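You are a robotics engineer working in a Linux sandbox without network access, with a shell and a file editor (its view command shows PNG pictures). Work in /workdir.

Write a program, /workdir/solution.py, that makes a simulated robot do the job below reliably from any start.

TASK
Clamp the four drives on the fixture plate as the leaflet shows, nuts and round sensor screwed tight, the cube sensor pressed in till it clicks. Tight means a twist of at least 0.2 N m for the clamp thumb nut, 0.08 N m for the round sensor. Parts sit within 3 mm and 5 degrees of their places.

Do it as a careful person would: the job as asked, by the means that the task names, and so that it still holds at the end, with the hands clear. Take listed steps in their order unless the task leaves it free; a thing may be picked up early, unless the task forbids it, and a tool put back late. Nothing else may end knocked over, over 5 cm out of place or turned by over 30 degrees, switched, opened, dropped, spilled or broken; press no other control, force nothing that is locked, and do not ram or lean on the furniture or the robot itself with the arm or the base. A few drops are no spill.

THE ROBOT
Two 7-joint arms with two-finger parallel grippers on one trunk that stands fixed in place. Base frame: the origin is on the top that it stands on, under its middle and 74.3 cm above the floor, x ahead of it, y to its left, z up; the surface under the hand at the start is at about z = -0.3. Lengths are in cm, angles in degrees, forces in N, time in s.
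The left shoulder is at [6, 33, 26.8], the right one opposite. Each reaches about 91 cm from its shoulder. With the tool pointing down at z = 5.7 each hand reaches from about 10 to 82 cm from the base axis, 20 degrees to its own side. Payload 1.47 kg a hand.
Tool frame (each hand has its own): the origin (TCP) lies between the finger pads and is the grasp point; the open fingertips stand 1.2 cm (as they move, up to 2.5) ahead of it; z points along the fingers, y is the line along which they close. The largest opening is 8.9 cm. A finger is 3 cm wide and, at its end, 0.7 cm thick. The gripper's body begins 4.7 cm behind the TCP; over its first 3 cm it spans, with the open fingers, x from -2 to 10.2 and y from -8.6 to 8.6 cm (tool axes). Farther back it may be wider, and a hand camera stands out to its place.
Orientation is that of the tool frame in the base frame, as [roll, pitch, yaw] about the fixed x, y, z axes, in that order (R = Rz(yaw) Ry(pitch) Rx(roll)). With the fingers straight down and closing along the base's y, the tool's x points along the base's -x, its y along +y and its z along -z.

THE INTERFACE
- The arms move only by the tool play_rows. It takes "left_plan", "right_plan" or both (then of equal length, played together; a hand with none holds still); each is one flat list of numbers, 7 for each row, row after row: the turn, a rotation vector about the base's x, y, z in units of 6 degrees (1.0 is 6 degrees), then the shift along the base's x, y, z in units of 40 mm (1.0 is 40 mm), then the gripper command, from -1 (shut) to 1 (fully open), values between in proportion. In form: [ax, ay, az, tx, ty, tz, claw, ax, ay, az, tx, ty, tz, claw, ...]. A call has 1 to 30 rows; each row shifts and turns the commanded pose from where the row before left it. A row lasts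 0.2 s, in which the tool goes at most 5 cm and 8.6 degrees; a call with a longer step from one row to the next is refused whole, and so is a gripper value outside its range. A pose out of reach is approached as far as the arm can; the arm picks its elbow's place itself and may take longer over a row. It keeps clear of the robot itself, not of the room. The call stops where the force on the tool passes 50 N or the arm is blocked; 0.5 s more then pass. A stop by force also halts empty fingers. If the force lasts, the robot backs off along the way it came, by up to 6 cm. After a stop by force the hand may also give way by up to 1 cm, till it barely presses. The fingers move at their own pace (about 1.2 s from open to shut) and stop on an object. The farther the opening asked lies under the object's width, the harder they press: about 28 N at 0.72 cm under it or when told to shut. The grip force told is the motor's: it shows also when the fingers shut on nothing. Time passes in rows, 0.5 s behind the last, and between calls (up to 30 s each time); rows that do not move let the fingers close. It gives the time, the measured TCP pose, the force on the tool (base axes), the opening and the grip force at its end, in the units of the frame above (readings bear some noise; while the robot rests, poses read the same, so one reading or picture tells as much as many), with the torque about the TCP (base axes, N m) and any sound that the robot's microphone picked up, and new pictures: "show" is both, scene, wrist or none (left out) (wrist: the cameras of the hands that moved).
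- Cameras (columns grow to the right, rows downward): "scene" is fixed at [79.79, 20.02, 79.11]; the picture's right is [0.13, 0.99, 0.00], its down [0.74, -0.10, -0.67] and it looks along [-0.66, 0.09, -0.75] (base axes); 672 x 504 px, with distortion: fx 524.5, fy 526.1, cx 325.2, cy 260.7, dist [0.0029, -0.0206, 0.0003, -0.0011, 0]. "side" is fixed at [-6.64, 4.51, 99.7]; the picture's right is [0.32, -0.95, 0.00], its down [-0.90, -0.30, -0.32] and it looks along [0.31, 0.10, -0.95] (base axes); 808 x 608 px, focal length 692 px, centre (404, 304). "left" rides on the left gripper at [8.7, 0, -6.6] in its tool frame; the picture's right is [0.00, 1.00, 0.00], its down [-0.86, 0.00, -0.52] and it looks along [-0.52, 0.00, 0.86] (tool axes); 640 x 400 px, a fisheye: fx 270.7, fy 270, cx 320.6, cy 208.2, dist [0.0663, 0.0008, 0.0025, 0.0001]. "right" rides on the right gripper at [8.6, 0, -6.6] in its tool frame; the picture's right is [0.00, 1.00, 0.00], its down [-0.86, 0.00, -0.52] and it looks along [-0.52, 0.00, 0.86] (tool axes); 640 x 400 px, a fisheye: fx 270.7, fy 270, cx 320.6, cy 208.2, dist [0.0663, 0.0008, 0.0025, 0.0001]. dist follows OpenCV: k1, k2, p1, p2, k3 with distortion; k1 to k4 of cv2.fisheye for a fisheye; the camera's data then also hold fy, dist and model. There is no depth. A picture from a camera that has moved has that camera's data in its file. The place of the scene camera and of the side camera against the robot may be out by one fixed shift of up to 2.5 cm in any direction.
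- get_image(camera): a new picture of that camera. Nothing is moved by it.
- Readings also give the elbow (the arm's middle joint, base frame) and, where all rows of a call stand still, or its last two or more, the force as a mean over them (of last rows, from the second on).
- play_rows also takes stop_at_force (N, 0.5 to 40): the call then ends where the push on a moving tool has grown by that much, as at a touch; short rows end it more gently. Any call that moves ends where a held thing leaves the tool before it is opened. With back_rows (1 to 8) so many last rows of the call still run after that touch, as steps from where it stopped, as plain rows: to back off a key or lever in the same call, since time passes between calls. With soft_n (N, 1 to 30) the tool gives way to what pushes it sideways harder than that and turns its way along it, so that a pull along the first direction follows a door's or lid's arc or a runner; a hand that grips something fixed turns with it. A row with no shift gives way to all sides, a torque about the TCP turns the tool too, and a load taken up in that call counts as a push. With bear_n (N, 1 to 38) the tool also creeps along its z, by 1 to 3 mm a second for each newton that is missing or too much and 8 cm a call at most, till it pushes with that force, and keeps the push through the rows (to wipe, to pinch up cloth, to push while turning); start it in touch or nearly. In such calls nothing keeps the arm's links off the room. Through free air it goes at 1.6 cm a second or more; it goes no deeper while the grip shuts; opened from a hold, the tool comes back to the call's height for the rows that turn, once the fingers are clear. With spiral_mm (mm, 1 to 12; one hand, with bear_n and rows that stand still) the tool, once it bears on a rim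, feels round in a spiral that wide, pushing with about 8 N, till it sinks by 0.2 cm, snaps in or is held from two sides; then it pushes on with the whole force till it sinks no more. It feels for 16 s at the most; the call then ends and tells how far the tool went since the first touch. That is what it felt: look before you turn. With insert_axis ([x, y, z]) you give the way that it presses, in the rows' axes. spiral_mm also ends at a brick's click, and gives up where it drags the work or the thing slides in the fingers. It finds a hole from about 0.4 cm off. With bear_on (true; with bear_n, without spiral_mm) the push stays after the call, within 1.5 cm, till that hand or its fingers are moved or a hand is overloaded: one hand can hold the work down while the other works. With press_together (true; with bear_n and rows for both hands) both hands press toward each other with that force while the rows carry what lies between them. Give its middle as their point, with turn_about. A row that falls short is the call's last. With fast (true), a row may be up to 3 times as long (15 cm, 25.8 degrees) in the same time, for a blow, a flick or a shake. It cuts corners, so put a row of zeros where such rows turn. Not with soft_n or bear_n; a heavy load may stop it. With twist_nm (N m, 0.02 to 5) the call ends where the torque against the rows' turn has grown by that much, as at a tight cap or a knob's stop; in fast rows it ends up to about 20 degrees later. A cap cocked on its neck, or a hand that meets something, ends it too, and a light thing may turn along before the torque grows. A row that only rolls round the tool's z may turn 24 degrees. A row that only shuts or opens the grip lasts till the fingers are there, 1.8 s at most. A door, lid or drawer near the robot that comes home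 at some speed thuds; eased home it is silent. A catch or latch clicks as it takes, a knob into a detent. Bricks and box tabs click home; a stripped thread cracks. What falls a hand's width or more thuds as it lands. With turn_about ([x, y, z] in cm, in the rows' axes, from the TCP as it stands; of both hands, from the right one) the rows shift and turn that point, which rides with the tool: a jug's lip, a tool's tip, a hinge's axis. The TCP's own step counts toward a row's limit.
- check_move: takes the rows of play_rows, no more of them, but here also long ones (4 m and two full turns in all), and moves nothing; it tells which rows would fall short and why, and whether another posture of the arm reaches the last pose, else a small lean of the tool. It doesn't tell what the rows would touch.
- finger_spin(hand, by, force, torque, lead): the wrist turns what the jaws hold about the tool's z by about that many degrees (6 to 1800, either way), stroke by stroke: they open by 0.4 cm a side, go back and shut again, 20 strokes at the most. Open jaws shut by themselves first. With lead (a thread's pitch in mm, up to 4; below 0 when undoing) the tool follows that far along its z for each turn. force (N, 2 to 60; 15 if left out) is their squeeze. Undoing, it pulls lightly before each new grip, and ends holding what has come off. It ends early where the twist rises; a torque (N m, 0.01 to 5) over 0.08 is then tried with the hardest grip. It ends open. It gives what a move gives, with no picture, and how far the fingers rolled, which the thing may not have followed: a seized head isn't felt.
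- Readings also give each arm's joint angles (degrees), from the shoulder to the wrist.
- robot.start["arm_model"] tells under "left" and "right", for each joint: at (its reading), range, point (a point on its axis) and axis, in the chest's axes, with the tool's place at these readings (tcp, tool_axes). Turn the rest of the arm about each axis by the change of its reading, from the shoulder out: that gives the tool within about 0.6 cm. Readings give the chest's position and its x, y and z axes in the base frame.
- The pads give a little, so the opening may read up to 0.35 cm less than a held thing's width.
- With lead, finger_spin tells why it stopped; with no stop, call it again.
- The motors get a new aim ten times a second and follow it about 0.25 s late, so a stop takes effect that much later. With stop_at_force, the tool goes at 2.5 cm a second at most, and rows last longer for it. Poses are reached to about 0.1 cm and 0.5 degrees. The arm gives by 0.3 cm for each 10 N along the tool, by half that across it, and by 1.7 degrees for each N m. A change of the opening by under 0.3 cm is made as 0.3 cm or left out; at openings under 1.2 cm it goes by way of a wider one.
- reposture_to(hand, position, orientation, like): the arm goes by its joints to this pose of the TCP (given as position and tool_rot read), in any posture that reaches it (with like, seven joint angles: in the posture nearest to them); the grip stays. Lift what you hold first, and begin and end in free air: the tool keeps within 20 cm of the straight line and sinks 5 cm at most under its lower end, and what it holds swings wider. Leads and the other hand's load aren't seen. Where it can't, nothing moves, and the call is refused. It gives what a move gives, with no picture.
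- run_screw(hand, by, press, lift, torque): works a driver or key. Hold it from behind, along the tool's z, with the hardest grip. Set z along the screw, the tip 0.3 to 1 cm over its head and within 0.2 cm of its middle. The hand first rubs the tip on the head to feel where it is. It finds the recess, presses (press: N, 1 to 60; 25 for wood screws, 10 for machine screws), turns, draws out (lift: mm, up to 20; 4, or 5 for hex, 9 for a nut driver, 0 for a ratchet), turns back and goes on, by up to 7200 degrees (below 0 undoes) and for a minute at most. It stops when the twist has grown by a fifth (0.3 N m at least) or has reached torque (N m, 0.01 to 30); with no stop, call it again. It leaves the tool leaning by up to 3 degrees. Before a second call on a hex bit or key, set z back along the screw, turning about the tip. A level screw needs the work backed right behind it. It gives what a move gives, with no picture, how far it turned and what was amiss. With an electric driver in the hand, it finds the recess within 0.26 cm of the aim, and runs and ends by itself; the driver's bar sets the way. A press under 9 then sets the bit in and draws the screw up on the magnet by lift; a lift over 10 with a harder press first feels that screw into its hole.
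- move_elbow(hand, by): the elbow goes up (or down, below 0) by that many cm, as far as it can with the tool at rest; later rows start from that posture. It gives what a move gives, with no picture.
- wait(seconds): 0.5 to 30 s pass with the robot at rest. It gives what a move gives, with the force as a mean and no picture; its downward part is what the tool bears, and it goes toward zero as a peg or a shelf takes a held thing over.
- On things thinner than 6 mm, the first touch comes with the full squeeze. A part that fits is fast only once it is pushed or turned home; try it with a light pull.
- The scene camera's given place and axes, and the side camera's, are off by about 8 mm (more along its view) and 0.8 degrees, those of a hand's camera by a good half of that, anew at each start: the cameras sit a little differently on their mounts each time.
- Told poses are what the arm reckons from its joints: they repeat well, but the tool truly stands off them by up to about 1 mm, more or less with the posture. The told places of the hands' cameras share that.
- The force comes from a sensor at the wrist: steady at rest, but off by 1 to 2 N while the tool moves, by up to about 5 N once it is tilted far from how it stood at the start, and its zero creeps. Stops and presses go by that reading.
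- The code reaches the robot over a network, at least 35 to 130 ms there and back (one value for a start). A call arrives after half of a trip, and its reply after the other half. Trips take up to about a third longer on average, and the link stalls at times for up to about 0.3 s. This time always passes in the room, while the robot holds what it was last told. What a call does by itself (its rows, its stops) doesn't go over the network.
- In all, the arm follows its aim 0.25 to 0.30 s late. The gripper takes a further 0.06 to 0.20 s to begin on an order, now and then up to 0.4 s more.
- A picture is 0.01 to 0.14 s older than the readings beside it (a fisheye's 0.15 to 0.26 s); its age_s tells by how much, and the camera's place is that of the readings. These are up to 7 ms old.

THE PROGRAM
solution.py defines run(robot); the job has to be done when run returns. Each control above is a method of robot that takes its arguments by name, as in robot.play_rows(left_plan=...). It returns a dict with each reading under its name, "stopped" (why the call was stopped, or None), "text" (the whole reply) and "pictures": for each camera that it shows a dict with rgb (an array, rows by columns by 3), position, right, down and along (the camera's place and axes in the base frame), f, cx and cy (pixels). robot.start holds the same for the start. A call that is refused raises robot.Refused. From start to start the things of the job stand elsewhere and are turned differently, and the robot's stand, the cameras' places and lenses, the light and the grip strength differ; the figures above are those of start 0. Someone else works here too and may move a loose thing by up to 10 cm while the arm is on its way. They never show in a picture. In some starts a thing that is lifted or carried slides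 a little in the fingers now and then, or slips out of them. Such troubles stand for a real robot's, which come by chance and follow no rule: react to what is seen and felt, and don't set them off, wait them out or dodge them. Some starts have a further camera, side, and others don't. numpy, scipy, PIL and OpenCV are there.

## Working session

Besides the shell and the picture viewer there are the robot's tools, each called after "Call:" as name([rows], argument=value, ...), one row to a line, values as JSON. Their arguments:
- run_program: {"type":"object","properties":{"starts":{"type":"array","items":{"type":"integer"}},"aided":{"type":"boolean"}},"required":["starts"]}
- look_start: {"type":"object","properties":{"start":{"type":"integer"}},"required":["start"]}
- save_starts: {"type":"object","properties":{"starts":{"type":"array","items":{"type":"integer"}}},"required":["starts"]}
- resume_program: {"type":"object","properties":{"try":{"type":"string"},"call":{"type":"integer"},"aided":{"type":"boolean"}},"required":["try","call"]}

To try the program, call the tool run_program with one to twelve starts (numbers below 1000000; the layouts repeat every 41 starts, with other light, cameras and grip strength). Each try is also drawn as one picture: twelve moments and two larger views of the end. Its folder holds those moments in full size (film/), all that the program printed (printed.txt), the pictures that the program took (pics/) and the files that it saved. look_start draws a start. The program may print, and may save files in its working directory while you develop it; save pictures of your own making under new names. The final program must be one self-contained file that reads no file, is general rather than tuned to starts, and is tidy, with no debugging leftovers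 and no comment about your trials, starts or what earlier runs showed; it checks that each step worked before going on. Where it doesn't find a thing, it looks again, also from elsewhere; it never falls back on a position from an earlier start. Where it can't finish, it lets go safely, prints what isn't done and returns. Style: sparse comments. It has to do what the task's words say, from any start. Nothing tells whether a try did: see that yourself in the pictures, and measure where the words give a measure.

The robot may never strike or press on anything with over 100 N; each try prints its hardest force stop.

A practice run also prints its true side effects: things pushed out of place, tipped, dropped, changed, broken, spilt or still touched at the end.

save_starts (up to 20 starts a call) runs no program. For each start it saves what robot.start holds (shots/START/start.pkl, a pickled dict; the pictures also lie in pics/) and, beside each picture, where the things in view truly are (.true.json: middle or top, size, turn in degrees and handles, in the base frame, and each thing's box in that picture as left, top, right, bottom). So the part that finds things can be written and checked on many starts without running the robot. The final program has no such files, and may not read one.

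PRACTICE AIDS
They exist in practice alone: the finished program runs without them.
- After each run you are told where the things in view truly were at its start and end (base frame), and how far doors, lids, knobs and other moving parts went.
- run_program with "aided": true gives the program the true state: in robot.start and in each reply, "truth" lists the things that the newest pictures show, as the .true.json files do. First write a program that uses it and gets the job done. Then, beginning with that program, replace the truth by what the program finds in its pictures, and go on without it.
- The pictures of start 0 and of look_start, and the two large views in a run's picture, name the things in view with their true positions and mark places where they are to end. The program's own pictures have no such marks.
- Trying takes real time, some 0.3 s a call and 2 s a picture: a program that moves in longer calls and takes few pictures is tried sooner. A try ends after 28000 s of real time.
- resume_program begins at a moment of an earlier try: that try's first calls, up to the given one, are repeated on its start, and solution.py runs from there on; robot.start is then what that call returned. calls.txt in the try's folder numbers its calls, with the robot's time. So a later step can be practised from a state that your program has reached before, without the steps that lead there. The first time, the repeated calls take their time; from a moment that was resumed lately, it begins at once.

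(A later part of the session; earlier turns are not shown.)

```bash
cd /workdir && cat src/d_vision.py src/f_world.py
```

```text
from c_shapes import *  #dev


# ---------------------------------------------------------------- pictures

BENCH_COLOUR = np.array([110.0, 135.0, 155.0])


def paint_masks(rgb):
    """For each paint, the pixels of a white-balanced picture that may show it."""
    r, g, b = np.moveaxis(np.log(rgb + 8), -1, 0)
    warm, cool, light = r - g, b - g, rgb.max(-1)
    grey = (np.abs(warm) < 0.13) & (np.abs(cool) < 0.17) & (cool - warm < 0.19)
    dark = (light < 88) & (np.abs(warm) < 0.25) & (np.abs(cool) < 0.2) & ((cool - warm < 0.22) | (light < 50))
    return {
        "bench": (warm < -0.07) & (cool > 0.03) & (cool < 0.27) & (cool - warm > 0.17) & (light > 55),
        "pale": grey & (light > 75),
        "cream": (warm > -0.09) & (warm < 0.15) & (cool > -0.25) & (cool - warm < 0.1) & (light > 45),
        "label": (np.abs(warm) < 0.2) & (np.abs(cool) < 0.25),
        "dark": dark,
        "black": dark & (light < 52),
        "red": (warm > 0.33) & (cool > -0.4) & (cool < 0.25),
        "maroon": (warm > 0.08) & (cool > -0.2) & (cool < warm + 0.07) & (cool < 0.35) & (light > 38),
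        "olive": (warm > -0.2) & (warm < 0.42) & (cool < -0.08) & (light > 30),
        "brass": (warm > -0.06) & (warm < 0.42) & (cool < np.where(light > 200, -0.15, -0.33)) & (light > 35),
        "green": (warm < -0.2) & (cool < -0.12) & (light > 35),
        "blue": (cool > 0.3) & (warm < 0.02) & (light > 45),
        "purple": (warm > 0.1) & (cool > 0.18) & (cool > 0.8 * warm) & (light > 38),
    }


class View:
    """A picture from a hand's fisheye camera, with what of the robot stood in it."""

    def __init__(self, picture, hand):
        self.hand, self.rgb = hand, picture["rgb"]
        axes = Rotation.from_matrix(np.c_[picture["right"], picture["down"], picture["along"]]).as_matrix()
        self.told = pose(picture["position"], axes)
        self.focal = np.array([picture["f"], picture["fy"]])
        self.middle = np.array([picture["cx"], picture["cy"]]) - 0.5
        self.bend = np.r_[1, picture["dist"]][::-1]
        self.tool, self.fingers = hand.pose, finger_solids(hand.opening)
        self.load = hand.load and (hand.load, hand.pose @ hand.held)
        self.spheres = []
        for side in (hand, hand.other):
            C, r, link = side.arm.spheres(side.joints)
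            self.spheres += list(np.c_[C[0], r][(link < 5) | (side is not hand)]) + list(beads(C[0, 0], C[0, 0] - 24 * Z, 5.5, 5))

    @property
    def camera(self):
        return self.told @ self.hand.mount

    @property
    def eye(self):
        return self.camera[:3, 3]

    def image(self):
        burnt = np.clip((self.rgb.min(-1, keepdims=True) - 215.0) / 30, 0, 1)
        gains = self.hand.gains + burnt * (self.hand.gains.mean() - self.hand.gains)
        return cv2.GaussianBlur(np.float32(self.rgb * gains), (0, 0), 0.6)

    def masks(self):
        return paint_masks(self.image)

    def project(self, P):
        L = apply(inv(self.camera), P)
        aside = np.hypot(L[..., 0], L[..., 1]) + 1e-12
        angle = np.arctan2(aside, L[..., 2])
        return L[..., :2] * (angle * np.polyval(self.bend, angle ** 2) / aside)[..., None] * self.focal + self.middle

    def rays(self, pixels):
        """Sight lines in the camera's axes."""
        v = (pixels - self.middle) / self.focal
        angle = radius = norm(v) + 1e-12
        for _ in range(15):
            angle = radius / np.polyval(self.bend, angle ** 2)
        return np.c_[v * (np.sin(angle) / radius)[:, None], np.cos(angle)]

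    def frames(self, pixels):
        return (pixels > 2).all(-1) & (pixels < np.array(self.rgb.shape[1::-1]) - 3).all(-1) & (norm(pixels - self.middle) < 305)

    def lookup(self, mask, pixels):
        column, row = np.moveaxis(np.clip(pixels + 0.5, 0, np.array(mask.shape[1::-1]) - 1).astype(int), -1, 0)
        return mask[row, column]

    def sees(self, P, others=(), margin=0.0):
        """Which points lie in the picture, hidden neither by the robot nor by the given (part, pose) pairs."""
        seen, eye, back = self.frames(self.project(P)), self.eye, inv(self.tool)
        for solid in self.fingers:
            seen[seen] = ~solid.hides(apply(back, P[seen]), apply(back, eye), margin)
        sight, spheres = P[seen] - eye, np.array(self.spheres)
        ahead = unit(sight) @ (spheres[:, :3] - eye).T
        seen[seen] = ~((ahead > 0) & (ahead < norm(sight)[:, None])
                       & (norm(spheres[:, :3] - eye) ** 2 - ahead ** 2 < spheres[:, 3] ** 2)).any(1)
        for part, T in others:
            seen[seen] = ~part.shape.hides(apply(inv(T), P[seen]), apply(inv(T), eye))
        return seen

    def open_area(self):
        """The pixels that show the room rather than the robot."""
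        rows, columns = self.rgb.shape[:2]
        pixels = np.stack(np.meshgrid(np.arange(1.5, columns, 4), np.arange(1.5, rows, 4)), -1)
        area = self.frames(pixels)
        area[area] = self.sees(apply(self.camera, 80 * self.rays(pixels[area])), [self.load] if self.load else [], 0.5)
        return np.kron(area, np.ones((4, 4), bool))

    def shows(self, paints, pixels):
        """1 where a pixel shows its paint, 0 where it does not, NaN for paints that mirror or vanish."""
        shown = np.full(len(pixels), np.nan)
        for paint in set(paints) & set(self.masks):
            shown[paints == paint] = self.lookup(self.masks[paint], pixels[paints == paint])
        return shown


# ---------------------------------------------------------------- fitting a shape to pictures

class Outline:
    """The edges of a shape that a view shows, and the picture's edges found across each of them."""

    def __init__(self, view, shape, T, others, reach):
        eye = apply(inv(T), view.eye)
        sight = unit(eye - shape.points)
        f1, f2 = (sight * shape.n1).sum(1), (sight * shape.n2).sum(1)
        rim = f1 * f2 < 0
        seen = rim | ((np.minimum(f1, f2) > 0.1) & ~shape.smooth)
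        lifted = shape.points + 0.02 * unit(shape.n1 + shape.n2)
        seen[seen] = view.sees(apply(T, lifted[seen]), others)
        seen[seen] = ~shape.hides(lifted[seen], eye)
        self.count = seen.sum()
        if not self.count:
            return
        P, centre, rim = apply(T, shape.points[seen]), apply(T, shape.centre), rim[seen]
        self.pixels = pixels = view.project(P)
        slopes = np.stack([view.project(P + 0.01 * axis) - pixels for axis in (X, Y, Z)], -1) / 0.01
        along = np.einsum("nij,nj->ni", slopes, shape.steps[seen] @ T[:3, :3].T)
        across = unit(along)[:, ::-1] * [1, -1]
        rate = np.einsum("ni,nij->nj", across, slopes)
        outward = np.sign((rate * ((shape.n1 + shape.n2)[seen] @ T[:3, :3].T)).sum(1, keepdims=True))
        self.across = across = across * outward
        self.rates = np.c_[rate, np.cross(P - centre, rate)] * outward
        self.weights = np.minimum(norm(along), 4) / 4 * np.where(rim, 1, 0.5) * np.where(shape.paints[seen] == "steel", 0.5, 1)

        span = int(np.clip(reach * norm(rate).max() + 4, 5, 45))
        spots = pixels[:, None] + np.arange(-span, span + 0.1, 0.5)[:, None] * across[:, None]
        colours = np.mean([cv2.remap(view.image, np.float32(spots + side * unit(along)[:, None]), None, cv2.INTER_CUBIC,
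                                     borderMode=cv2.BORDER_REPLICATE) for side in (-1, 0, 1)], 0)
        step = norm(colours[:, 4:] - colours[:, :-4])
        before, here, after = step[:, :-2], step[:, 1:-1], step[:, 2:]
        contrast = np.where((here > before) & (here >= after), here / (norm(colours[:, 3:-3]) + 60), 0)
        best = np.argsort(-contrast, 1)[:, :3 + span // 3]
        before, here, after, contrast = (np.take_along_axis(a, best, 1) for a in (before, here, after, contrast))
        self.offsets = (best + 3 + np.clip((after - before) / (4 * here - 2 * before - 2 * after + 1e-6), -1, 1)) / 2 - span
        inside = pixels[:, None] + (self.offsets - 1.6)[..., None] * across[:, None]
        wrong = view.shows(np.repeat(shape.paints[seen], best.shape[1]), inside.reshape(-1, 2)).reshape(best.shape) == 0
        self.trust = contrast ** 2 / (contrast ** 2 + 0.07 ** 2) * np.where(wrong, 0.35, 1) * (0.7 + np.minimum(contrast, 0.3))

    def agreement(self, x, blur):
        return self.trust * np.exp(-0.5 * ((self.offsets - (self.rates @ x)[:, None]) / blur) ** 2)

    def votes(self, moves, blur):
        """How well the edges agree after each of many small moves."""
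        grid = np.arange(-46, 47)
        table = (self.trust[..., None] * np.exp(-0.5 * ((self.offsets[..., None] - grid) / blur) ** 2)).max(1)
        index = np.clip(np.float32(self.rates) @ np.float32(moves.T) + 46.5, 0, 92).astype(np.intp)
        return self.weights @ np.take_along_axis(table, index, 1)


class Fit:
    """A shape's pose refined on pictures. `spread` has the expected errors as columns of shift and turn."""

    def __init__(self, views, shape, T, spread, others=()):
        self.pose, self.edges, self.paint, self.evidence, self.total = T, 0.0, 0.0, 0.0, 0.0
        sizes = norm(spread[:3].T) + norm(spread[3:].T) * shape.half.max()
        used = np.zeros(len(sizes))
        for stage, (reach, blurs) in enumerate(((2.5 * sizes.max(), (2.5, 2, 1.5)), (0.1, (2, 1.4, 1, 1)), (0, (1, 0.7, 0.7)))):
            self.outlines = outlines = [o for o in (Outline(v, shape, self.pose, others, reach) for v in views) if o.count]
            if not outlines:
                return
            u = np.zeros(len(sizes))
            if stage == 0:
                tries = np.random.default_rng(0).normal(0, 1, (1200, len(u))) * np.linspace(0, 1.6, 1200)[:, None]
                tries *= sizes > 0.25 * sizes.max()
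                votes = sum(o.votes(tries @ spread.T, 1.8) for o in outlines)
                u = tries[np.argmax(votes * (1 - 0.012 * (tries ** 2).sum(1)))]
            for blur in np.repeat(blurs, 2):
                H, g = np.eye(len(u)), -used
                for o in outlines:
                    share = o.agreement(spread @ u, blur)
                    share = share / (share.sum(1, keepdims=True) + 0.15) * o.weights[:, None] / blur ** 2
                    J = o.rates @ spread
                    H, g = H + J.T @ (J * share.sum(1, keepdims=True)), g + J.T @ (share * o.offsets).sum(1)
                u = np.linalg.solve(H, g)
            used = used + u
            self.pose = about(apply(self.pose, shape.centre), twist(spread @ u)) @ self.pose
        self.evidence = sum(o.weights.sum() for o in outlines)
        self.edges = sum(o.weights @ o.agreement(spread @ u, 1.0).max(1) for o in outlines) / self.evidence
        right, area = painted(views, shape, self.pose, others)
        if area.any():
            self.paint = np.exp(np.average(np.log((right + 0.05 * area + 0.2) / (1.05 * area + 0.7)), weights=np.sqrt(area)))
        self.total = (self.edges - 0.3) * self.evidence + 0.5 * (right - 0.3 * area).sum()

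    @property
    def score(self):
        return self.edges * self.paint


def painted(views, shape, T, others):
    """For each paint, how much of its surface is seen in the right colour, and how much is seen at all."""
    colours = shape.skin_paints
    right, area = np.zeros((2, len(colours)))
    for view in views:
        eye = apply(inv(T), view.eye)
        lifted = shape.skin + 0.02 * shape.skin_normals
        facing = (unit(eye - shape.skin) * shape.skin_normals).sum(1)
        seen = (facing > 0.25) & np.isin(colours, list(view.masks))
        seen[seen] = view.sees(apply(T, lifted[seen]), others)
        seen[seen] = ~shape.hides(lifted[seen], eye)
        area[seen] += facing[seen] ** 2
        right[seen] += facing[seen] ** 2 * view.shows(colours[seen], view.project(apply(T, shape.skin[seen])))
    return np.array([(right[colours == colour].sum(), area[colours == colour].sum()) for colour in set(colours)]).T


def leeway(aside, up, tilt, yaw, axes=np.eye(3)):
    """A spread for Fit, from cm and degrees."""
    return np.kron(np.eye(2), axes) * np.r_[np.broadcast_to(aside, 2), up, np.radians(np.r_[np.broadcast_to(tilt, 2), yaw])]


# ---------------------------------------------------------------- calibrating the hand cameras

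def balance_white(views):
    """Gains that give the bench its usual colour."""
    pixels = np.concatenate([cv2.blur(v.rgb, (5, 5))[v.open_area][::23] for v in views]).astype(float)
    r, g, b = np.log(pixels + 8).T
    bench = (b - r > 0.1) & (b - r < 0.8) & (np.abs(b - g - 0.4 * (b - r)) < 0.1) & (pixels[:, 1] > 75)
    tint = b - r
    counts, bins = np.histogram(tint[bench], np.arange(0.1, 0.8, 0.01))
    counts = ndimage.gaussian_filter1d(counts.astype(float), 2.0)
    peaks = np.flatnonzero((counts == ndimage.maximum_filter1d(counts, 9)) & (counts > 0.2 * counts.max()))
    return BENCH_COLOUR / np.median(pixels[bench & (np.abs(tint - bins[peaks[-1]]) < 0.05)], 0)


def match_views(views):
    """Spots seen in two views: both views' numbers and both sight lines."""
    sift, spots = cv2.SIFT_create(1500, contrastThreshold=0.012, enable_precise_upscale=True), []
    for view in views:
        mask = cv2.erode(np.uint8(view.open_area), np.ones((17, 17)))
        keys, looks = sift.detectAndCompute(cv2.cvtColor(view.rgb, cv2.COLOR_RGB2GRAY), mask)
        small = np.array([k.size < 8 for k in keys])
        spots.append((view.rays(np.array([k.pt for k in keys]))[small], np.sqrt(looks / looks.sum(1, keepdims=True))[small]))
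    matches = []
    for i, j in itertools.combinations(range(len(views)), 2):
        (a, looks_a), (b, looks_b) = spots[i], spots[j]
        planes = unit(np.cross(a @ views[i].told[:3, :3].T, views[j].eye - views[i].eye))
        alike = np.where(np.abs(planes @ views[j].told[:3, :3] @ b.T) < 0.07, looks_a @ looks_b.T, 0)
        best, (second, first) = alike.argmax(1), np.partition(alike, -2, 1)[:, -2:].T
        good = (alike.argmax(0)[best] == np.arange(len(a))) & (first > 0.9) & (1 - first < 0.55 * (1 - second))
        matches += [(i, j, *a[k], *b[best[k]]) for k in np.flatnonzero(good)]
    matches = np.array(matches)
    return matches[:, :2].T.astype(int), np.stack([matches[:, 2:5], matches[:, 5:]])


def adjust_mounts(views, numbers, rays, anchors):
    """Sets each camera's place on its hand so that matched sight lines meet.

    `anchors` has for each hand a point, in the told and in the true camera's axes.
    """
    hands = list(dict.fromkeys(v.hand for v in views))
    owner, told = np.array([hands.index(v.hand) for v in views]), np.array([v.told for v in views])
    prior = np.array([0.3, 0.3, 0.7, 0.007, 0.007, 0.007] * len(hands) + ([0.04] * 3 + [0.0006] * 3) * len(views))
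    x, rows = np.zeros(len(prior)), np.arange(numbers.shape[1])

    def lines(nudge):
        moves = x.reshape(-1, 6)
        C = (told @ [twist(m + nudge) for m in moves[owner] + moves[len(hands):]])[numbers]
        return list(zip(C[..., :3, 3], np.einsum("snij,snj->sni", C[..., :3, :3], rays)))

    def miss(first, second):
        na, nb = np.cross(second[0] - first[0], first[1]), np.cross(second[0] - first[0], second[1])
        return (na * second[1]).sum(1) / np.hypot(norm(na), norm(nb)) * views[0].focal[0]

    for blur in (8, 4, 2, 1, 0.6, 0.4, 0.4, 0.4):
        first, second = lines(0)
        errors, J = miss(first, second), np.zeros((len(rows), len(x)))
        for k, nudge in enumerate(np.eye(6) * 1e-5):
            moved = lines(nudge)
            for view, changed in zip(numbers, (miss(moved[0], second), miss(first, moved[1]))):
                for slot in (owner[view], len(hands) + view):
                    J[rows, 6 * slot + k] += (changed - errors) / 1e-5
        weights = 1 / (1 + (errors / blur) ** 2) ** 2 / blur ** 2
        H, g = J.T @ (J * weights[:, None]) + np.diag(prior ** -2), J.T @ (weights * errors) + x / prior ** 2
        for hand, (given, seen) in anchors.items():
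            own = slice(6 * hands.index(hand), 6 * hands.index(hand) + 6)
            A = np.c_[np.eye(3), np.cross(np.eye(3), seen).T] / 0.015
            H[own, own] += A.T @ A
            g[own] += A.T @ (apply(twist(x[own]), seen) - given) / 0.015
        x -= np.linalg.solve(H, g)
    for hand, move in zip(hands, x.reshape(-1, 6)):
        hand.mount = twist(move)


def calibrate(views):
    """Finds both cameras' colour gains and true places."""
    numbers, rays = match_views(views)
    adjust_mounts(views, numbers, rays, {})
    anchors = {}
    for hand in {v.hand for v in views}:
        own = [v for v in views if v.hand is hand]
        hand.gains = balance_white(own)
        still = copy.copy(own[-1])
        still.rgb, still.fingers = np.mean([v.rgb for v in own], 0), []
        found = Fit([still], pads_shape(hand.opening), still.tool, leeway(0.15, 0.35, 0.1, 0.1, still.tool[:3, :3]))
        if found.edges > 0.6:
            anchors[hand] = (inv(still.told) @ still.tool)[:3, 3], (inv(still.camera) @ found.pose)[:3, 3]
    adjust_mounts(views, numbers, rays, anchors)
from d_vision import *  #dev


# ---------------------------------------------------------------- what stands where

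class Part:
    def __init__(self, kind, name):
        self.kind, self.name, self.shape = kind, name, SHAPES[kind]
        self.pose = self.last_seen = None

    def lay(self, T):
        """Notes the pose; a round part that lies has its y up, and a sleeve that stands has its z up."""
        up = T[2, :3]
        if self.shape.is_round and abs(up[2]) < 0.7:
            T = T @ turn(Z, -np.degrees(np.arctan2(up[0], up[1])))
        elif self.kind == "sleeve" and up[2] < 0:
            T = T @ about(self.shape.centre, DOWN)
        self.pose = T
        self.last_seen = self.centre

    @property
    def centre(self):
        return apply(self.pose, self.shape.centre)

    def distance(self, P):
        local = apply(inv(self.pose), P)
        return np.min([body_distance(local - centre, half, is_round) for centre, half, is_round in self.shape.bodies], 0)


def body_distance(P, half, is_round):
    excess = np.abs(P) - half
    if is_round:
        excess = np.stack([np.hypot(P[..., 0], P[..., 1]) - half[0], excess[..., 2]], -1)
    return norm(np.maximum(excess, 0)) + np.minimum(excess.max(-1), 0)


# The bench is mapped on a grid; rows run along x and columns along y.
CELL = 0.4
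GRID_LOW = np.array([-6.0, -36.0])
GRID = np.stack(np.meshgrid(np.arange(-6, 66, CELL), np.arange(-36, 96, CELL), indexing="ij"), -1)
FLOORS = (0.0, BOARD_TOP, PLATE_TOP, BOSS_TOP)
HOLDER_FLOORS = {"sleeve": BOARD_TOP, **dict.fromkeys(DRIVES, RACK_FLOOR)}
CLUTTER_HEIGHT, LEAFLET_HEIGHT, LEAFLET_LEAN, LEAFLET_NEAREST = 4.0, 26.5, np.radians(30), 40.0
# The robot's mast and the feet of its arms: pose, half size, round.
ROBOT_BODIES = [(shift(0, 0, 4), (5.6, 5.6, 4.5), True), (shift(-1.8, 0, 9.8), (9.4, 2.8, 1.5), False),
                (shift(0, 0, 11) @ turn(Y, -15.3) @ shift(z=40), (2.4, 2.4, 40), True),
                (shift(-15, 0, 85), (12, 16, 14), False)]
for _y in (-33, 33):
    ROBOT_BODIES += [(shift(6, _y, 11), (5.2, 5.2, 11), True), (shift(5, _y, 0), (8.5, 6.5, 1.2), False)]


class World:
    """The known parts, the leaflets, and a map of whatever else stands on the bench."""

    def __init__(self):
        self.parts = []
        self.level = -0.5
        self.leaflets = (LEAFLET_NEAREST - GRID[..., 0]) * np.cos(LEAFLET_LEAN)
        self.bench = self.clutter = self.bare = None

    def placed(self, without=()):
        return [p for p in self.parts if p.pose is not None and p not in without]

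    def around(self, part):
        return [(p, p.pose) for p in self.placed([part])]

    @staticmethod
    def robot_distance(P):
        return np.min([body_distance(apply(inv(T), P), half, r) for T, half, r in ROBOT_BODIES], 0)

    @staticmethod
    def berth_distance(P):
        """To the space round the feet of its arms that the robot keeps the hands out of."""
        return np.hypot(P[..., 0] - 6, np.abs(P[..., 1]) - 33) - np.interp(P[..., 2], (6, 11), (7.6, 6.6))

    def leaflet_distance(self, P):
        height = P[..., 2] - self.level
        feet = P - height[..., None] * np.tan(LEAFLET_LEAN) * X
        return np.maximum(on_map(self.leaflets, feet), height - LEAFLET_HEIGHT)

    def part_distance(self, P, without=(), within=6.0):
        d = np.full(P.shape[:-1], within)
        for part in self.placed(without):
            close = norm(P - part.centre) < norm(part.shape.half) + within
            if close.any():
                d[close] = np.minimum(d[close], part.distance(P[close]))
        return d

    def distance(self, P, without=(), within=6.0):
        """From points to the nearest thing on the bench; exact only up to `within`."""
        height, d = P[..., 2] - self.level, self.leaflet_distance(P)
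        if self.clutter is None:
            return np.minimum(d, height - STUD_TOP - 1)
        low = height < STUD_TOP + 2 + within
        clutter = np.maximum(on_map(self.clutter, P[low]), height[low] - CLUTTER_HEIGHT)
        d[low] = np.min([d[low], clutter, self.part_distance(P[low], without, within)], 0)
        return d

    def supports(self, part, T):
        """Whether a part in this pose rests on the bench or on another part, and does not run through one."""
        P = apply(T, part.shape.skin)
        holders = ("plate", "rack", "comb", "board") if part.kind in HOLDER_FLOORS else ("plate",)
        if (self.part_distance(P, [p for p in self.parts if p is part or p.kind in holders]) < -0.15).mean() > 0.12:
            return False
        low = P[P[:, 2] < P[:, 2].mean()]
        height = low[:, 2].min() - self.level
        return (part.kind == "plate" or -0.4 < height < 0.4 + HOLDER_FLOORS.get(part.kind, 0)
                or height > 0 and self.part_distance(low, [part]).min() < 0.3)

    def settled(self, shape, T):
        """The pose made level and put on a floor, where it nearly is so already."""
        up = side_up(T)
        straight = pose(R=Rotation.align_vectors([Z], [T[:3, :3] @ up])[0].as_matrix())
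        level = about(apply(T, shape.centre), straight) @ T
        corners = apply(level, shape.corners)
        if norm(corners - apply(T, shape.corners)).max() > 0.2 or shape.is_round and not up[2]:
            return T
        drop = min(self.level + np.array(FLOORS) - corners[:, 2].min(), key=abs)
        return shift(z=drop) @ level if abs(drop) < 0.28 else level


def on_map(values, P):
    return ndimage.map_coordinates(values, np.moveaxis((P[..., :2] - GRID_LOW) / CELL, -1, 0), order=1, mode="nearest")
```

```bash
cd /workdir && cat src/g_motion.py src/h_finding.py
```

```text
from f_world import *  #dev


# ---------------------------------------------------------------- moving the arms

PARKED = np.array([-75.0, -35, 0, 110, 0, 105, 0])
TRANSIT_FLOOR = 8.0


class Trouble(Exception):
    """A step did not go as planned."""


class NoWay(Trouble):
    """An arm cannot get to a pose."""


class Hand:
    """One arm with its gripper and camera."""

    def __init__(self, robot, name, readings, world):
        self.robot, self.name, self.readings, self.world = robot, name, readings, world
        self.arm = Arm(robot.start["arm_model"][name], np.array(robot.start["chest position"]))
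        self.other = None
        self.aim, self.asked = self.pose, FULL_OPENING
        self.mount, self.gains = np.eye(4), np.ones(3)
        self.load = self.held = self.load_width = self.sag = None
        self.heard, self.shunned = "", []

    def read(self, key):
        return np.array(self.readings[f"{self.name}_{key}"], float)

    @property
    def pose(self):
        return pose(self.read("position"), Rotation.from_euler("xyz", self.read("tool_rot"), degrees=True).as_matrix())

    @property
    def joints(self):
        return self.read("joint angles")

    @property
    def opening(self):
        return float(self.read("gripper_width"))

    def call(self, control, **arguments):
        reply = getattr(self.robot, control)(**arguments)
        self.readings.update(reply)
        self.heard += "".join(line for line in reply["text"].splitlines() if line.startswith("heard"))
        return reply

    def check_load(self):
        if self.load and self.opening < self.load_width - 0.3:
            part, self.load = self.load, None
            part.last_seen = apply(self.pose @ self.held, part.shape.centre)
            raise Trouble(f"the {part.name} slipped out of the fingers")

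    def play(self, T, count, **options):
        """Moves the commanded pose to T in so many rows; tells whether the move ran to its end."""
        start, way = self.aim, (T - self.aim)[:3, 3]
        degrees = Rotation.from_matrix(T[:3, :3] @ start[:3, :3].T).as_rotvec(degrees=True)
        row = np.r_[degrees / 6 / count, way / 4 / count, np.clip(2 * self.asked / FULL_OPENING - 1, -1, 1)].tolist()
        for first in range(0, count, 30):
            reply = self.call("play_rows", **{f"{self.name}_plan": row * min(30, count - first)}, **options)
            if "out of reach" in reply["text"] and not reply["stopped"] and np.any(np.array(gap(self.pose, T)) > (0.25, 3)):
                self.aim = self.pose
                raise NoWay(f"the {self.name} arm does not reach {T[:3, 3].round()}")
            if reply["stopped"]:
                share = np.clip((self.pose - start)[:3, 3] @ way / (way @ way + 1e-9), -0.2, 1)
                reached = pose(start[:3, 3] + share * way, blend(start, T, share)[:3, :3])
                self.aim = reached if gap(reached, self.pose)[0] < 0.3 else self.pose
                break
        else:
            self.aim = T
        self.check_load()
        return self.aim is T

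    def line(self, T, speed=15.0, **options):
        distance, angle = gap(self.aim, T)
        return self.play(T, int(max(angle / 8, distance / (0.2 * speed))) + 1, **options)

    def feel(self, T, force=5.0, speed=2.5):
        """Goes straight toward a pose and stops at a touch; tells whether it got there."""
        return self.line(T, speed, stop_at_force=force)

    def grip(self, opening):
        self.asked = min(opening, FULL_OPENING)
        self.play(self.aim, 1)

    def rest(self):
        self.call("wait", seconds=0.5)
        self.check_load()
        return self.read("wrist_force")

    def look(self):
        self.rest()
        return View(self.call("get_image", camera=self.name)["pictures"][self.name], self)

    def clearance(self, Q, in_transit=False):
        """The least room round the arm in each posture; in transit the hand and its load count in full."""
        C, r, link = self.arm.spheres(Q)
        if in_transit:
            extra = beads((0, -self.opening / 2, 0), (0, self.opening / 2, 0), 2.5, 2)
            if self.load is not None:
                shape = self.load.shape
                P = apply(self.held, shell(shape.centre - shape.half, shape.centre + shape.half, 3.0))
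                extra = np.r_[extra, np.c_[P, np.full(len(P), 0.5)]]
            R, p = self.arm.frames(Q)
            C = np.concatenate([C, extra[:, :3] @ R[7].transpose(0, 2, 1) + p[7][:, None]], 1)
            r, link = np.r_[r, extra[:, 3]], np.r_[link, np.full(len(extra), 8)]

        def between(mine, centres, radii):
            return (norm(C[:, mine, None] - centres[:, None]) - r[mine, None] - radii).min((1, 2))

        out = (link >= 2) & ((link < 7) | in_transit)
        P = C[:, out]
        floor = self.world.level + TRANSIT_FLOOR * in_transit
        room = np.min([self.world.distance(P), P[..., 2] - floor, self.world.robot_distance(P)], 0)
        far, far_radii, _ = self.other.arm.spheres(self.other.joints if in_transit else PARKED)
        return np.min([(room - r[out]).min(1), between(link >= 2, far, far_radii) - 1.5,
                       between(link >= 4, C[:, link <= 1], r[link <= 1]) + 0.5,
                       between(link >= 7, C[:, (link == 2) | (link == 3)], r[(link == 2) | (link == 3)])], 0)

    def strain(self, Q):
        """How poor each posture is; infinite where it cannot be used."""
        room, slack = self.clearance(Q), self.arm.slack(Q)
        cost = (2 * np.maximum(0, 4.5 - room) ** 2 + (np.maximum(0, 1 - slack / 25) ** 2).sum(1) * 8
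                + (Q[:, 2] / 70) ** 2 + (Q[:, 4] / 90) ** 2 + 10 * np.maximum(0, 1 - np.abs(Q[:, 5]) / 25) ** 2
                + np.maximum(0, (55 - Q[:, 3]) / 8) ** 2 + 8 * (np.abs(Q[:, 4]) > 100))
        return np.where((room > 1.2) & (slack.min(1) > 3), cost, np.inf)

    def postures(self, poses, start=None):
        """Postures at the first pose from which straight moves lead through the others, and their strain."""
        first = self.arm.solve(poses[0]) if start is None else np.array([start])
        if start is None and len(first):
            strain = self.strain(first)
            first = first[np.argsort(strain)[:min(30, np.isfinite(strain).sum())]]
        if not len(first):
            return first, np.zeros(0)
        Q, passed, reached = first, [first], np.ones(len(first), bool)
        for A, B in zip(poses, poses[1:]):
            distance, angle = gap(A, B)
            count = int(max(distance / 5, angle / 15)) + 1
            for i in range(count):
                Q, ok = self.arm.follow(Q, blend(A, B, (i + 1) / count))
                reached &= ok
                passed.append(Q)
        strain = np.where(reached, self.strain(np.concatenate(passed)).reshape(len(passed), -1).max(0), np.inf)
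        strain += 5 * sum(norm((T - poses[0])[:2, 3]) < 1.5 and gap(T, poses[0])[1] < 14 for T in self.shunned)
        return first[np.isfinite(strain)], strain[np.isfinite(strain)]

    def route(self, goal):
        """Postures through which the joints can go straight to a goal, or None."""
        start = self.joints
        need = min(1.5, self.clearance(np.array([start, goal]), True).min() - 0.3)

        def free(a, b):
            return self.clearance(np.linspace(a, b, int(np.abs(a - b).max() / 3) + 3), True).min() > need

        if free(start, goal):
            return [goal]
        rng = np.random.default_rng(0)
        vias = start + rng.uniform(0, 1, (400, 1)) * (goal - start) + rng.normal(0, 1, (400, 7)) * rng.uniform(5, 50, (400, 1))
        vias = vias[(self.arm.slack(vias).min(1) > 8) & (self.clearance(vias, True) > 4)]
        vias = vias[np.argsort(norm(vias - start) + norm(vias - goal))][:80]
        outs, ins = [], []
        for via in vias:
            leaves, arrives = free(start, via), free(via, goal)
            if leaves and arrives:
                return [via, goal]
            outs += [via] * int(leaves)
            ins += [via] * int(arrives)
        return next(([a, b, goal] for a, b in itertools.product(outs[:10], ins[:10]) if free(a, b)), None)

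    def reposture(self, q):
        """Goes to a posture, in legs short enough for the tool to keep near a straight line."""
        def in_halves():
            return np.abs(self.joints - q).max() > 8 and self.reposture((self.joints + q) / 2) and self.reposture(q)

        path = self.arm.frames(np.linspace(self.joints, q, 15))[1][7]
        if norm(path - np.linspace(path[0], path[-1], 15)).max() > 16 or path[:, 2].min() < path[[0, -1], 2].min() - 3.5:
            return in_halves()
        T = self.arm.forward(q)
        angles = Rotation.from_matrix(T[:3, :3]).as_euler("xyz", degrees=True)
        try:
            self.call("reposture_to", hand=self.name, position=T[:3, 3].tolist(), orientation=angles.tolist(), like=q.tolist())
        except self.robot.Refused:
            return in_halves()
        arrived = gap(T, self.pose)[0] < 0.4
        self.aim = T if arrived else self.pose
        self.check_load()
        return arrived and np.abs(self.joints - q).max() < 15

    def travel(self, poses):
        """Goes through free air to the first pose, in a posture that suits the straight moves through the others."""
        self.other.park()
        Q, strain = self.postures(poses)
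        for _ in range(5):
            if not len(Q):
                break
            best = Q[np.argmin(strain + np.abs(Q - self.joints).max(1) / 60)]
            route = self.route(best)
            if route and all(self.reposture(q) for q in route):
                return
            unlike = np.abs(Q - best).max(1) > 15
            Q, strain = Q[unlike], strain[unlike]
        self.shunned.append(poses[0])
        raise NoWay(f"the {self.name} arm finds no way to {poses[0][:3, 3].round()}")

    def park(self):
        """Swings the arm out to its own side, clear of the work."""
        goal = np.r_[PARKED[:6], np.clip(self.joints[6], -100, 100)]
        if np.abs(self.joints - goal).max() > 15:
            route = self.route(goal)
            if not (route and all(self.reposture(q) for q in route)):
                raise NoWay(f"the {self.name} arm cannot leave the work")
from g_motion import *  #dev


# ---------------------------------------------------------------- finding things

LAYER = 0.6
# Each kind's telling paint, the least score of a true fit, and the sides that can face up, the usual one first.
LOOKS = {
    "plate": ("pale", 0.35, [Z]),
    "board": ("dark", 0.45, [Z]),
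    "rack": ("dark", 0.35, [Z]),
    "full board": ("dark", 0.4, [Z]),
    "full rack": ("blue", 0.25, [Z]),
    "comb": ("cream", 0.35, [Z, Y, -Y, -Z, X, -X]),
    "bar": ("pale", 0.36, [Z, -Z, Y, X]),
    "sleeve": ("black", 0.2, [Z, X]),
    "nut": ("brass", 0.35, [Z, -Z, X]),
    "round": ("maroon", 0.3, [unit((0, 1, -0.05)), Z]),
    "cube": ("purple", 0.3, [X, Z]),
    **{colour: ("brass" if colour == "yellow" else colour, 0.25, [Z, X, -X, Y, -Y]) for colour in DRIVES},
}
# Turns after which a part looks nearly the same.
DOUBLES = {
    "round": [turn(Y, 180)],
    "cube": [turn(X, 90), turn(X, 180), turn(X, 270), turn(Y, 90), turn(Y, 270)],
    **dict.fromkeys(("plate", "full board", "full rack", "comb") + DRIVES, [turn(Z, 180)]),
}


def likeness(part, fit):
    """1 or more where a fit shows the part; the round sensor shows little of itself from above."""
    return fit.score / LOOKS[part.kind][1] * (2.7 if part.kind == "round" and tilt_of(fit.pose) < 20 else 1)


def confirms(part, fit):
    """Where a part is expected, clear edges make up for colours dulled by shade or glare."""
    return likeness(part, fit) > (0.5 if fit.edges > 0.4 else 1)


def resting(shape, up):
    """The shape's pose with this side up, over the origin and touching z = 0."""
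    T = pose(R=Rotation.align_vectors([Z], [up])[0].as_matrix()) @ pose(-shape.centre)
    return shift(z=-apply(T, shape.corners)[:, 2].min()) @ T


def on_grid(level):
    return np.dstack([GRID, np.full(GRID.shape[:2], level)])


class Census:
    """For points over the bench, the share of some views in which they show each paint."""

    def __init__(self, views, world):
        self.views, self.world, self.level = views, world, world.level
        self.sights, self.shares = {}, {}

    def sight(self, layer):
        if layer not in self.sights:
            P, self.sights[layer] = on_grid(self.level + layer * LAYER), []
            for view in self.views:
                pixels = view.project(P)
                weight = view.lookup(view.open_area, pixels) * view.frames(pixels) * np.minimum(40 / norm(P - view.eye), 1.3) ** 3
                self.sights[layer].append((np.float32(pixels), np.float32(weight)))
        return self.sights[layer]

    def share(self, paint, layer):
        if (paint, layer) not in self.shares:
            sights = self.sight(layer)
            shown = sum(view.lookup(view.masks[paint], pixels) * weight for view, (pixels, weight) in zip(self.views, sights))
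            self.shares[paint, layer] = shown / (sum(weight for _, weight in sights) + 0.3)
        return self.shares[paint, layer]

    def guesses(self, part, up, base, area, count):
        """The poses, with this side up at this height, at which the colours suit a part best."""
        shape, paint, rng = part.shape, LOOKS[part.kind][0], np.random.default_rng(0)
        T = shift(z=base) @ resting(shape, up)
        P, N, colours = apply(T, shape.skin), shape.skin_normals @ T[:3, :3].T, shape.skin_paints
        upper = (N[:, 2] > 0.5) | (P[:, 2] > max(base + 3, P[:, 2].max() - 1.5))
        inside = [(P[i], colours[i]) for i in rng.permutation(np.flatnonzero(upper & np.isin(colours, list(self.views[0].masks))))[:70]]
        top = P[colours == paint, 2].max()
        ring = (P + 0.8 * N)[(np.abs(N[:, 2]) < 0.5) & (P[:, 2] <= top)]
        if part.kind == "round" and up[2] > 0.5:
            # Slanted views show an upright band in front of the foot of its axis.
            inside, top = [((base + z) * Z, colour) for z, colour in ((0, paint), (LAYER, paint), (3, "olive"))], base
        ring = ring[body_distance(apply(inv(T), ring) - shape.centre, shape.half, shape.is_round) > 0.5]
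        ring = rng.permutation(ring) * [1, 1, 0] + top * Z
        side = np.round(np.arctan2(*(ring[:, :2] / np.abs(ring[:, :2]).max(0)).T) / (np.pi / 2)) % 4

        likely = ndimage.maximum_filter(self.share(paint, round(top / LAYER)), 4 * int(shape.half.max()) + 3)
        cells = np.argwhere(area & (likely > min(0.35, 0.6 * likely[area].max(initial=0))))
        yaws = np.arange(0, 360, 7.5 if np.ptp(P[:, :2]) > 5 else 22.5)

        def shown(point, its_paint):
            padded = np.pad(self.share(its_paint, round(point[2] / LAYER)), 40)
            steps, stride = np.round((spin(2, np.radians(yaws)) @ point)[:, :2] / CELL).astype(int), [padded.shape[1], 1]
            return padded.ravel()[((cells + 40) @ stride)[:, None] + steps @ stride]

        beside = [sum(shown(p, paint) for p in group) / max(len(group), 1) for group in (ring[side == k][:12] for k in range(4))]
        scores = sum(shown(*probe) for probe in inside) / len(inside) - 0.4 * (np.mean(beside, 0) + np.max(beside, 0))
        found = []
        while len(found) < count and scores.max(initial=0) > 0.08:
            i, k = np.unravel_index(scores.argmax(), scores.shape)
            found.append((scores[i, k], flat(*GRID[tuple(cells[i])], self.level, yaws[k]) @ T))
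            alike = (np.abs(wrap(yaws - yaws[k], 180)) < 35) | (shape.is_round and abs(up[2]) > 0.5)
            scores[np.ix_(norm(cells - cells[i]) * CELL < max(1.5, 0.5 * shape.half.max()), alike)] = 0
        return found

    def find(self, part, ups, bases, near=None):
        """Looks for a part on the given sides and heights; sets its pose and tells whether it was found."""
        world, shape, others = self.world, part.shape, self.world.around(part)
        P = on_grid(self.level + 1)
        area = ndimage.binary_dilation(world.bench if world.bare is None else world.bare > 0, iterations=3)
        area &= world.robot_distance(P) > 0
        if near is not None:
            area &= norm(GRID - near[:2]) < 18
        guesses = []
        for up, base in itertools.product(ups, bases):
            free, P = area.copy(), on_grid(self.level + base)[area]
            if not (up[2] > 0.5 and base == HOLDER_FLOORS.get(part.kind)):
                middle = apply(resting(shape, up), shape.centre)
                free[area] = ((world.part_distance(P + middle, [part]) > shape.half.min() - 0.7)
                              & (world.part_distance(P, [part]) < (0.7 if base else np.inf)))
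            for twin, _ in others:
                if twin.kind == part.kind:
                    free &= norm(GRID - twin.centre[:2]) > 1.5
            guesses += self.guesses(part, up, base, free, 2 if base else 5)
        guesses.sort(key=lambda guess: -guess[0])
        size = shape.half.max()
        spread = leeway(0.3, 0.3, 8 / size, min(10, 20 / size))
        poses = [T for score, T in guesses[:6 if len(ups) == 1 else 24] if score > 0.35 * guesses[0][0]]
        if part.kind != "cube":
            poses = [double for T in poses for double in doubles(part, T)]
        fits = [Fit(best_views(self.views, shape, T, others, 4), shape, T, spread, others) for T in poses]
        fits = [f for f in fits if f.evidence > 15 and world.supports(part, f.pose)]
        self.note = [round(float(g[0]), 2) for g in guesses[:3]], [round(float(f.score), 2) for f in fits], None  #dev
        if not fits:
            return False
        best = max(fits, key=lambda fit: likeness(part, fit))
        best = settle_double(best_views(self.views, shape, best.pose, others, 7), part, best.pose, others)
        self.note = *self.note[:2], best  #dev
        if likeness(part, best) < 1 or not world.supports(part, best.pose):
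            return False
        if part.kind == "plate" and world.clutter is None:
            world.level = best.pose[2, 3]
        part.lay(world.settled(shape, best.pose))
        return True


def best_views(views, shape, T, others, count):
    P = apply(T, shape.skin[::len(shape.skin) // 40])
    worth = [view.sees(P, others).mean() / norm(view.eye - P.mean(0)) ** 2 for view in views]
    return [views[i] for i in np.argsort(worth)[::-1][:count]]


def pin_tint(views, shape, T, others):
    """How brassy the pictures are where a sensor in this pose has its pin."""
    pin, tints = np.array([[0, 0, 2 * shape.half[2] - 0.25]]), []
    for view in views:
        if view.sees(apply(T, pin), others)[0] and not shape.solids[0].hides(pin, apply(inv(T), view.eye))[0]:
            r, g, b = np.log(view.lookup(view.image, view.project(apply(T, pin[0]))) + 8)
            tints.append((r + g) / 2 - b + 0.2)
    return np.sum(tints) / (len(tints) + 0.5)


def doubles(part, T):
    pivot = part.shape.solids[0].centre if part.kind == "cube" else part.shape.centre
    return [T] + [T @ about(pivot, double) for double in DOUBLES.get(part.kind, [])]


def settle_double(views, part, T, others):
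    """The fit at the right one of the poses in which a part looks nearly the same."""
    shape = part.shape
    spread = leeway(0.12, 0.12, 4 / shape.half.max(), 4 / shape.half.max())

    def merit(A):
        if part.kind == "cube":
            return pin_tint(views, shape, A, others)
        if part.kind == "plate":
            return Fit(views, BOSS_SHAPE, A, leeway(0.05, 0.05, 0.1, 0.1), others).edges
        return Fit(views, shape, A, spread, others).total

    settle_double.note = sorted(round(merit(A), 2) for A in doubles(part, T))[::-1][:2]  #dev
    return Fit(views, shape, max(doubles(part, T), key=merit), spread, others)


def bench_seen(census):
    """The cells that show the bench or a known part on it."""
    world = census.world
    shown = ndimage.binary_opening(census.share("bench", 0) > 0.22, iterations=2)
    patches, _ = ndimage.label(shown | (world.part_distance(on_grid(world.level + 0.3)) < 0.8))
    sure = ndimage.binary_erosion(census.share("bench", 0) > 0.7, iterations=4)
    return np.isin(patches, patches[sure])


def outline_bench(census):
    seen = bench_seen(census)
    outline = cv2.convexHull(np.int32(np.argwhere(seen)[:, ::-1]))
    census.world.bench = cv2.fillConvexPoly(np.zeros(seen.shape, np.uint8), outline, 1) > 0


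def map_bench(census):
    """Notes where the leaflets and unknown things stand, and where the bench is bare."""
    world, seen = census.world, bench_seen(census)
    far = GRID[..., 0] > LEAFLET_NEAREST
    behind = far & (np.cumsum(seen[::-1], 0)[::-1] == 0) & (GRID[..., 1] < GRID[seen & far, 1].max())
    behind = ndimage.binary_opening(behind, np.ones((1, 15)))
    world.leaflets = ndimage.distance_transform_edt(~behind, (CELL * np.cos(LEAFLET_LEAN), CELL)) - CELL / 2
    strange = world.bench & ~seen & (world.leaflets > 1) & (world.robot_distance(on_grid(world.level)) > 1)
    strange = ndimage.binary_opening(strange, np.ones((9, 9)))
    world.clutter = ndimage.distance_transform_edt(~strange) * CELL - CELL / 2
    world.bare = ndimage.distance_transform_edt(np.pad(world.bench & ~strange & ~behind, 1))[1:-1, 1:-1] * CELL
```

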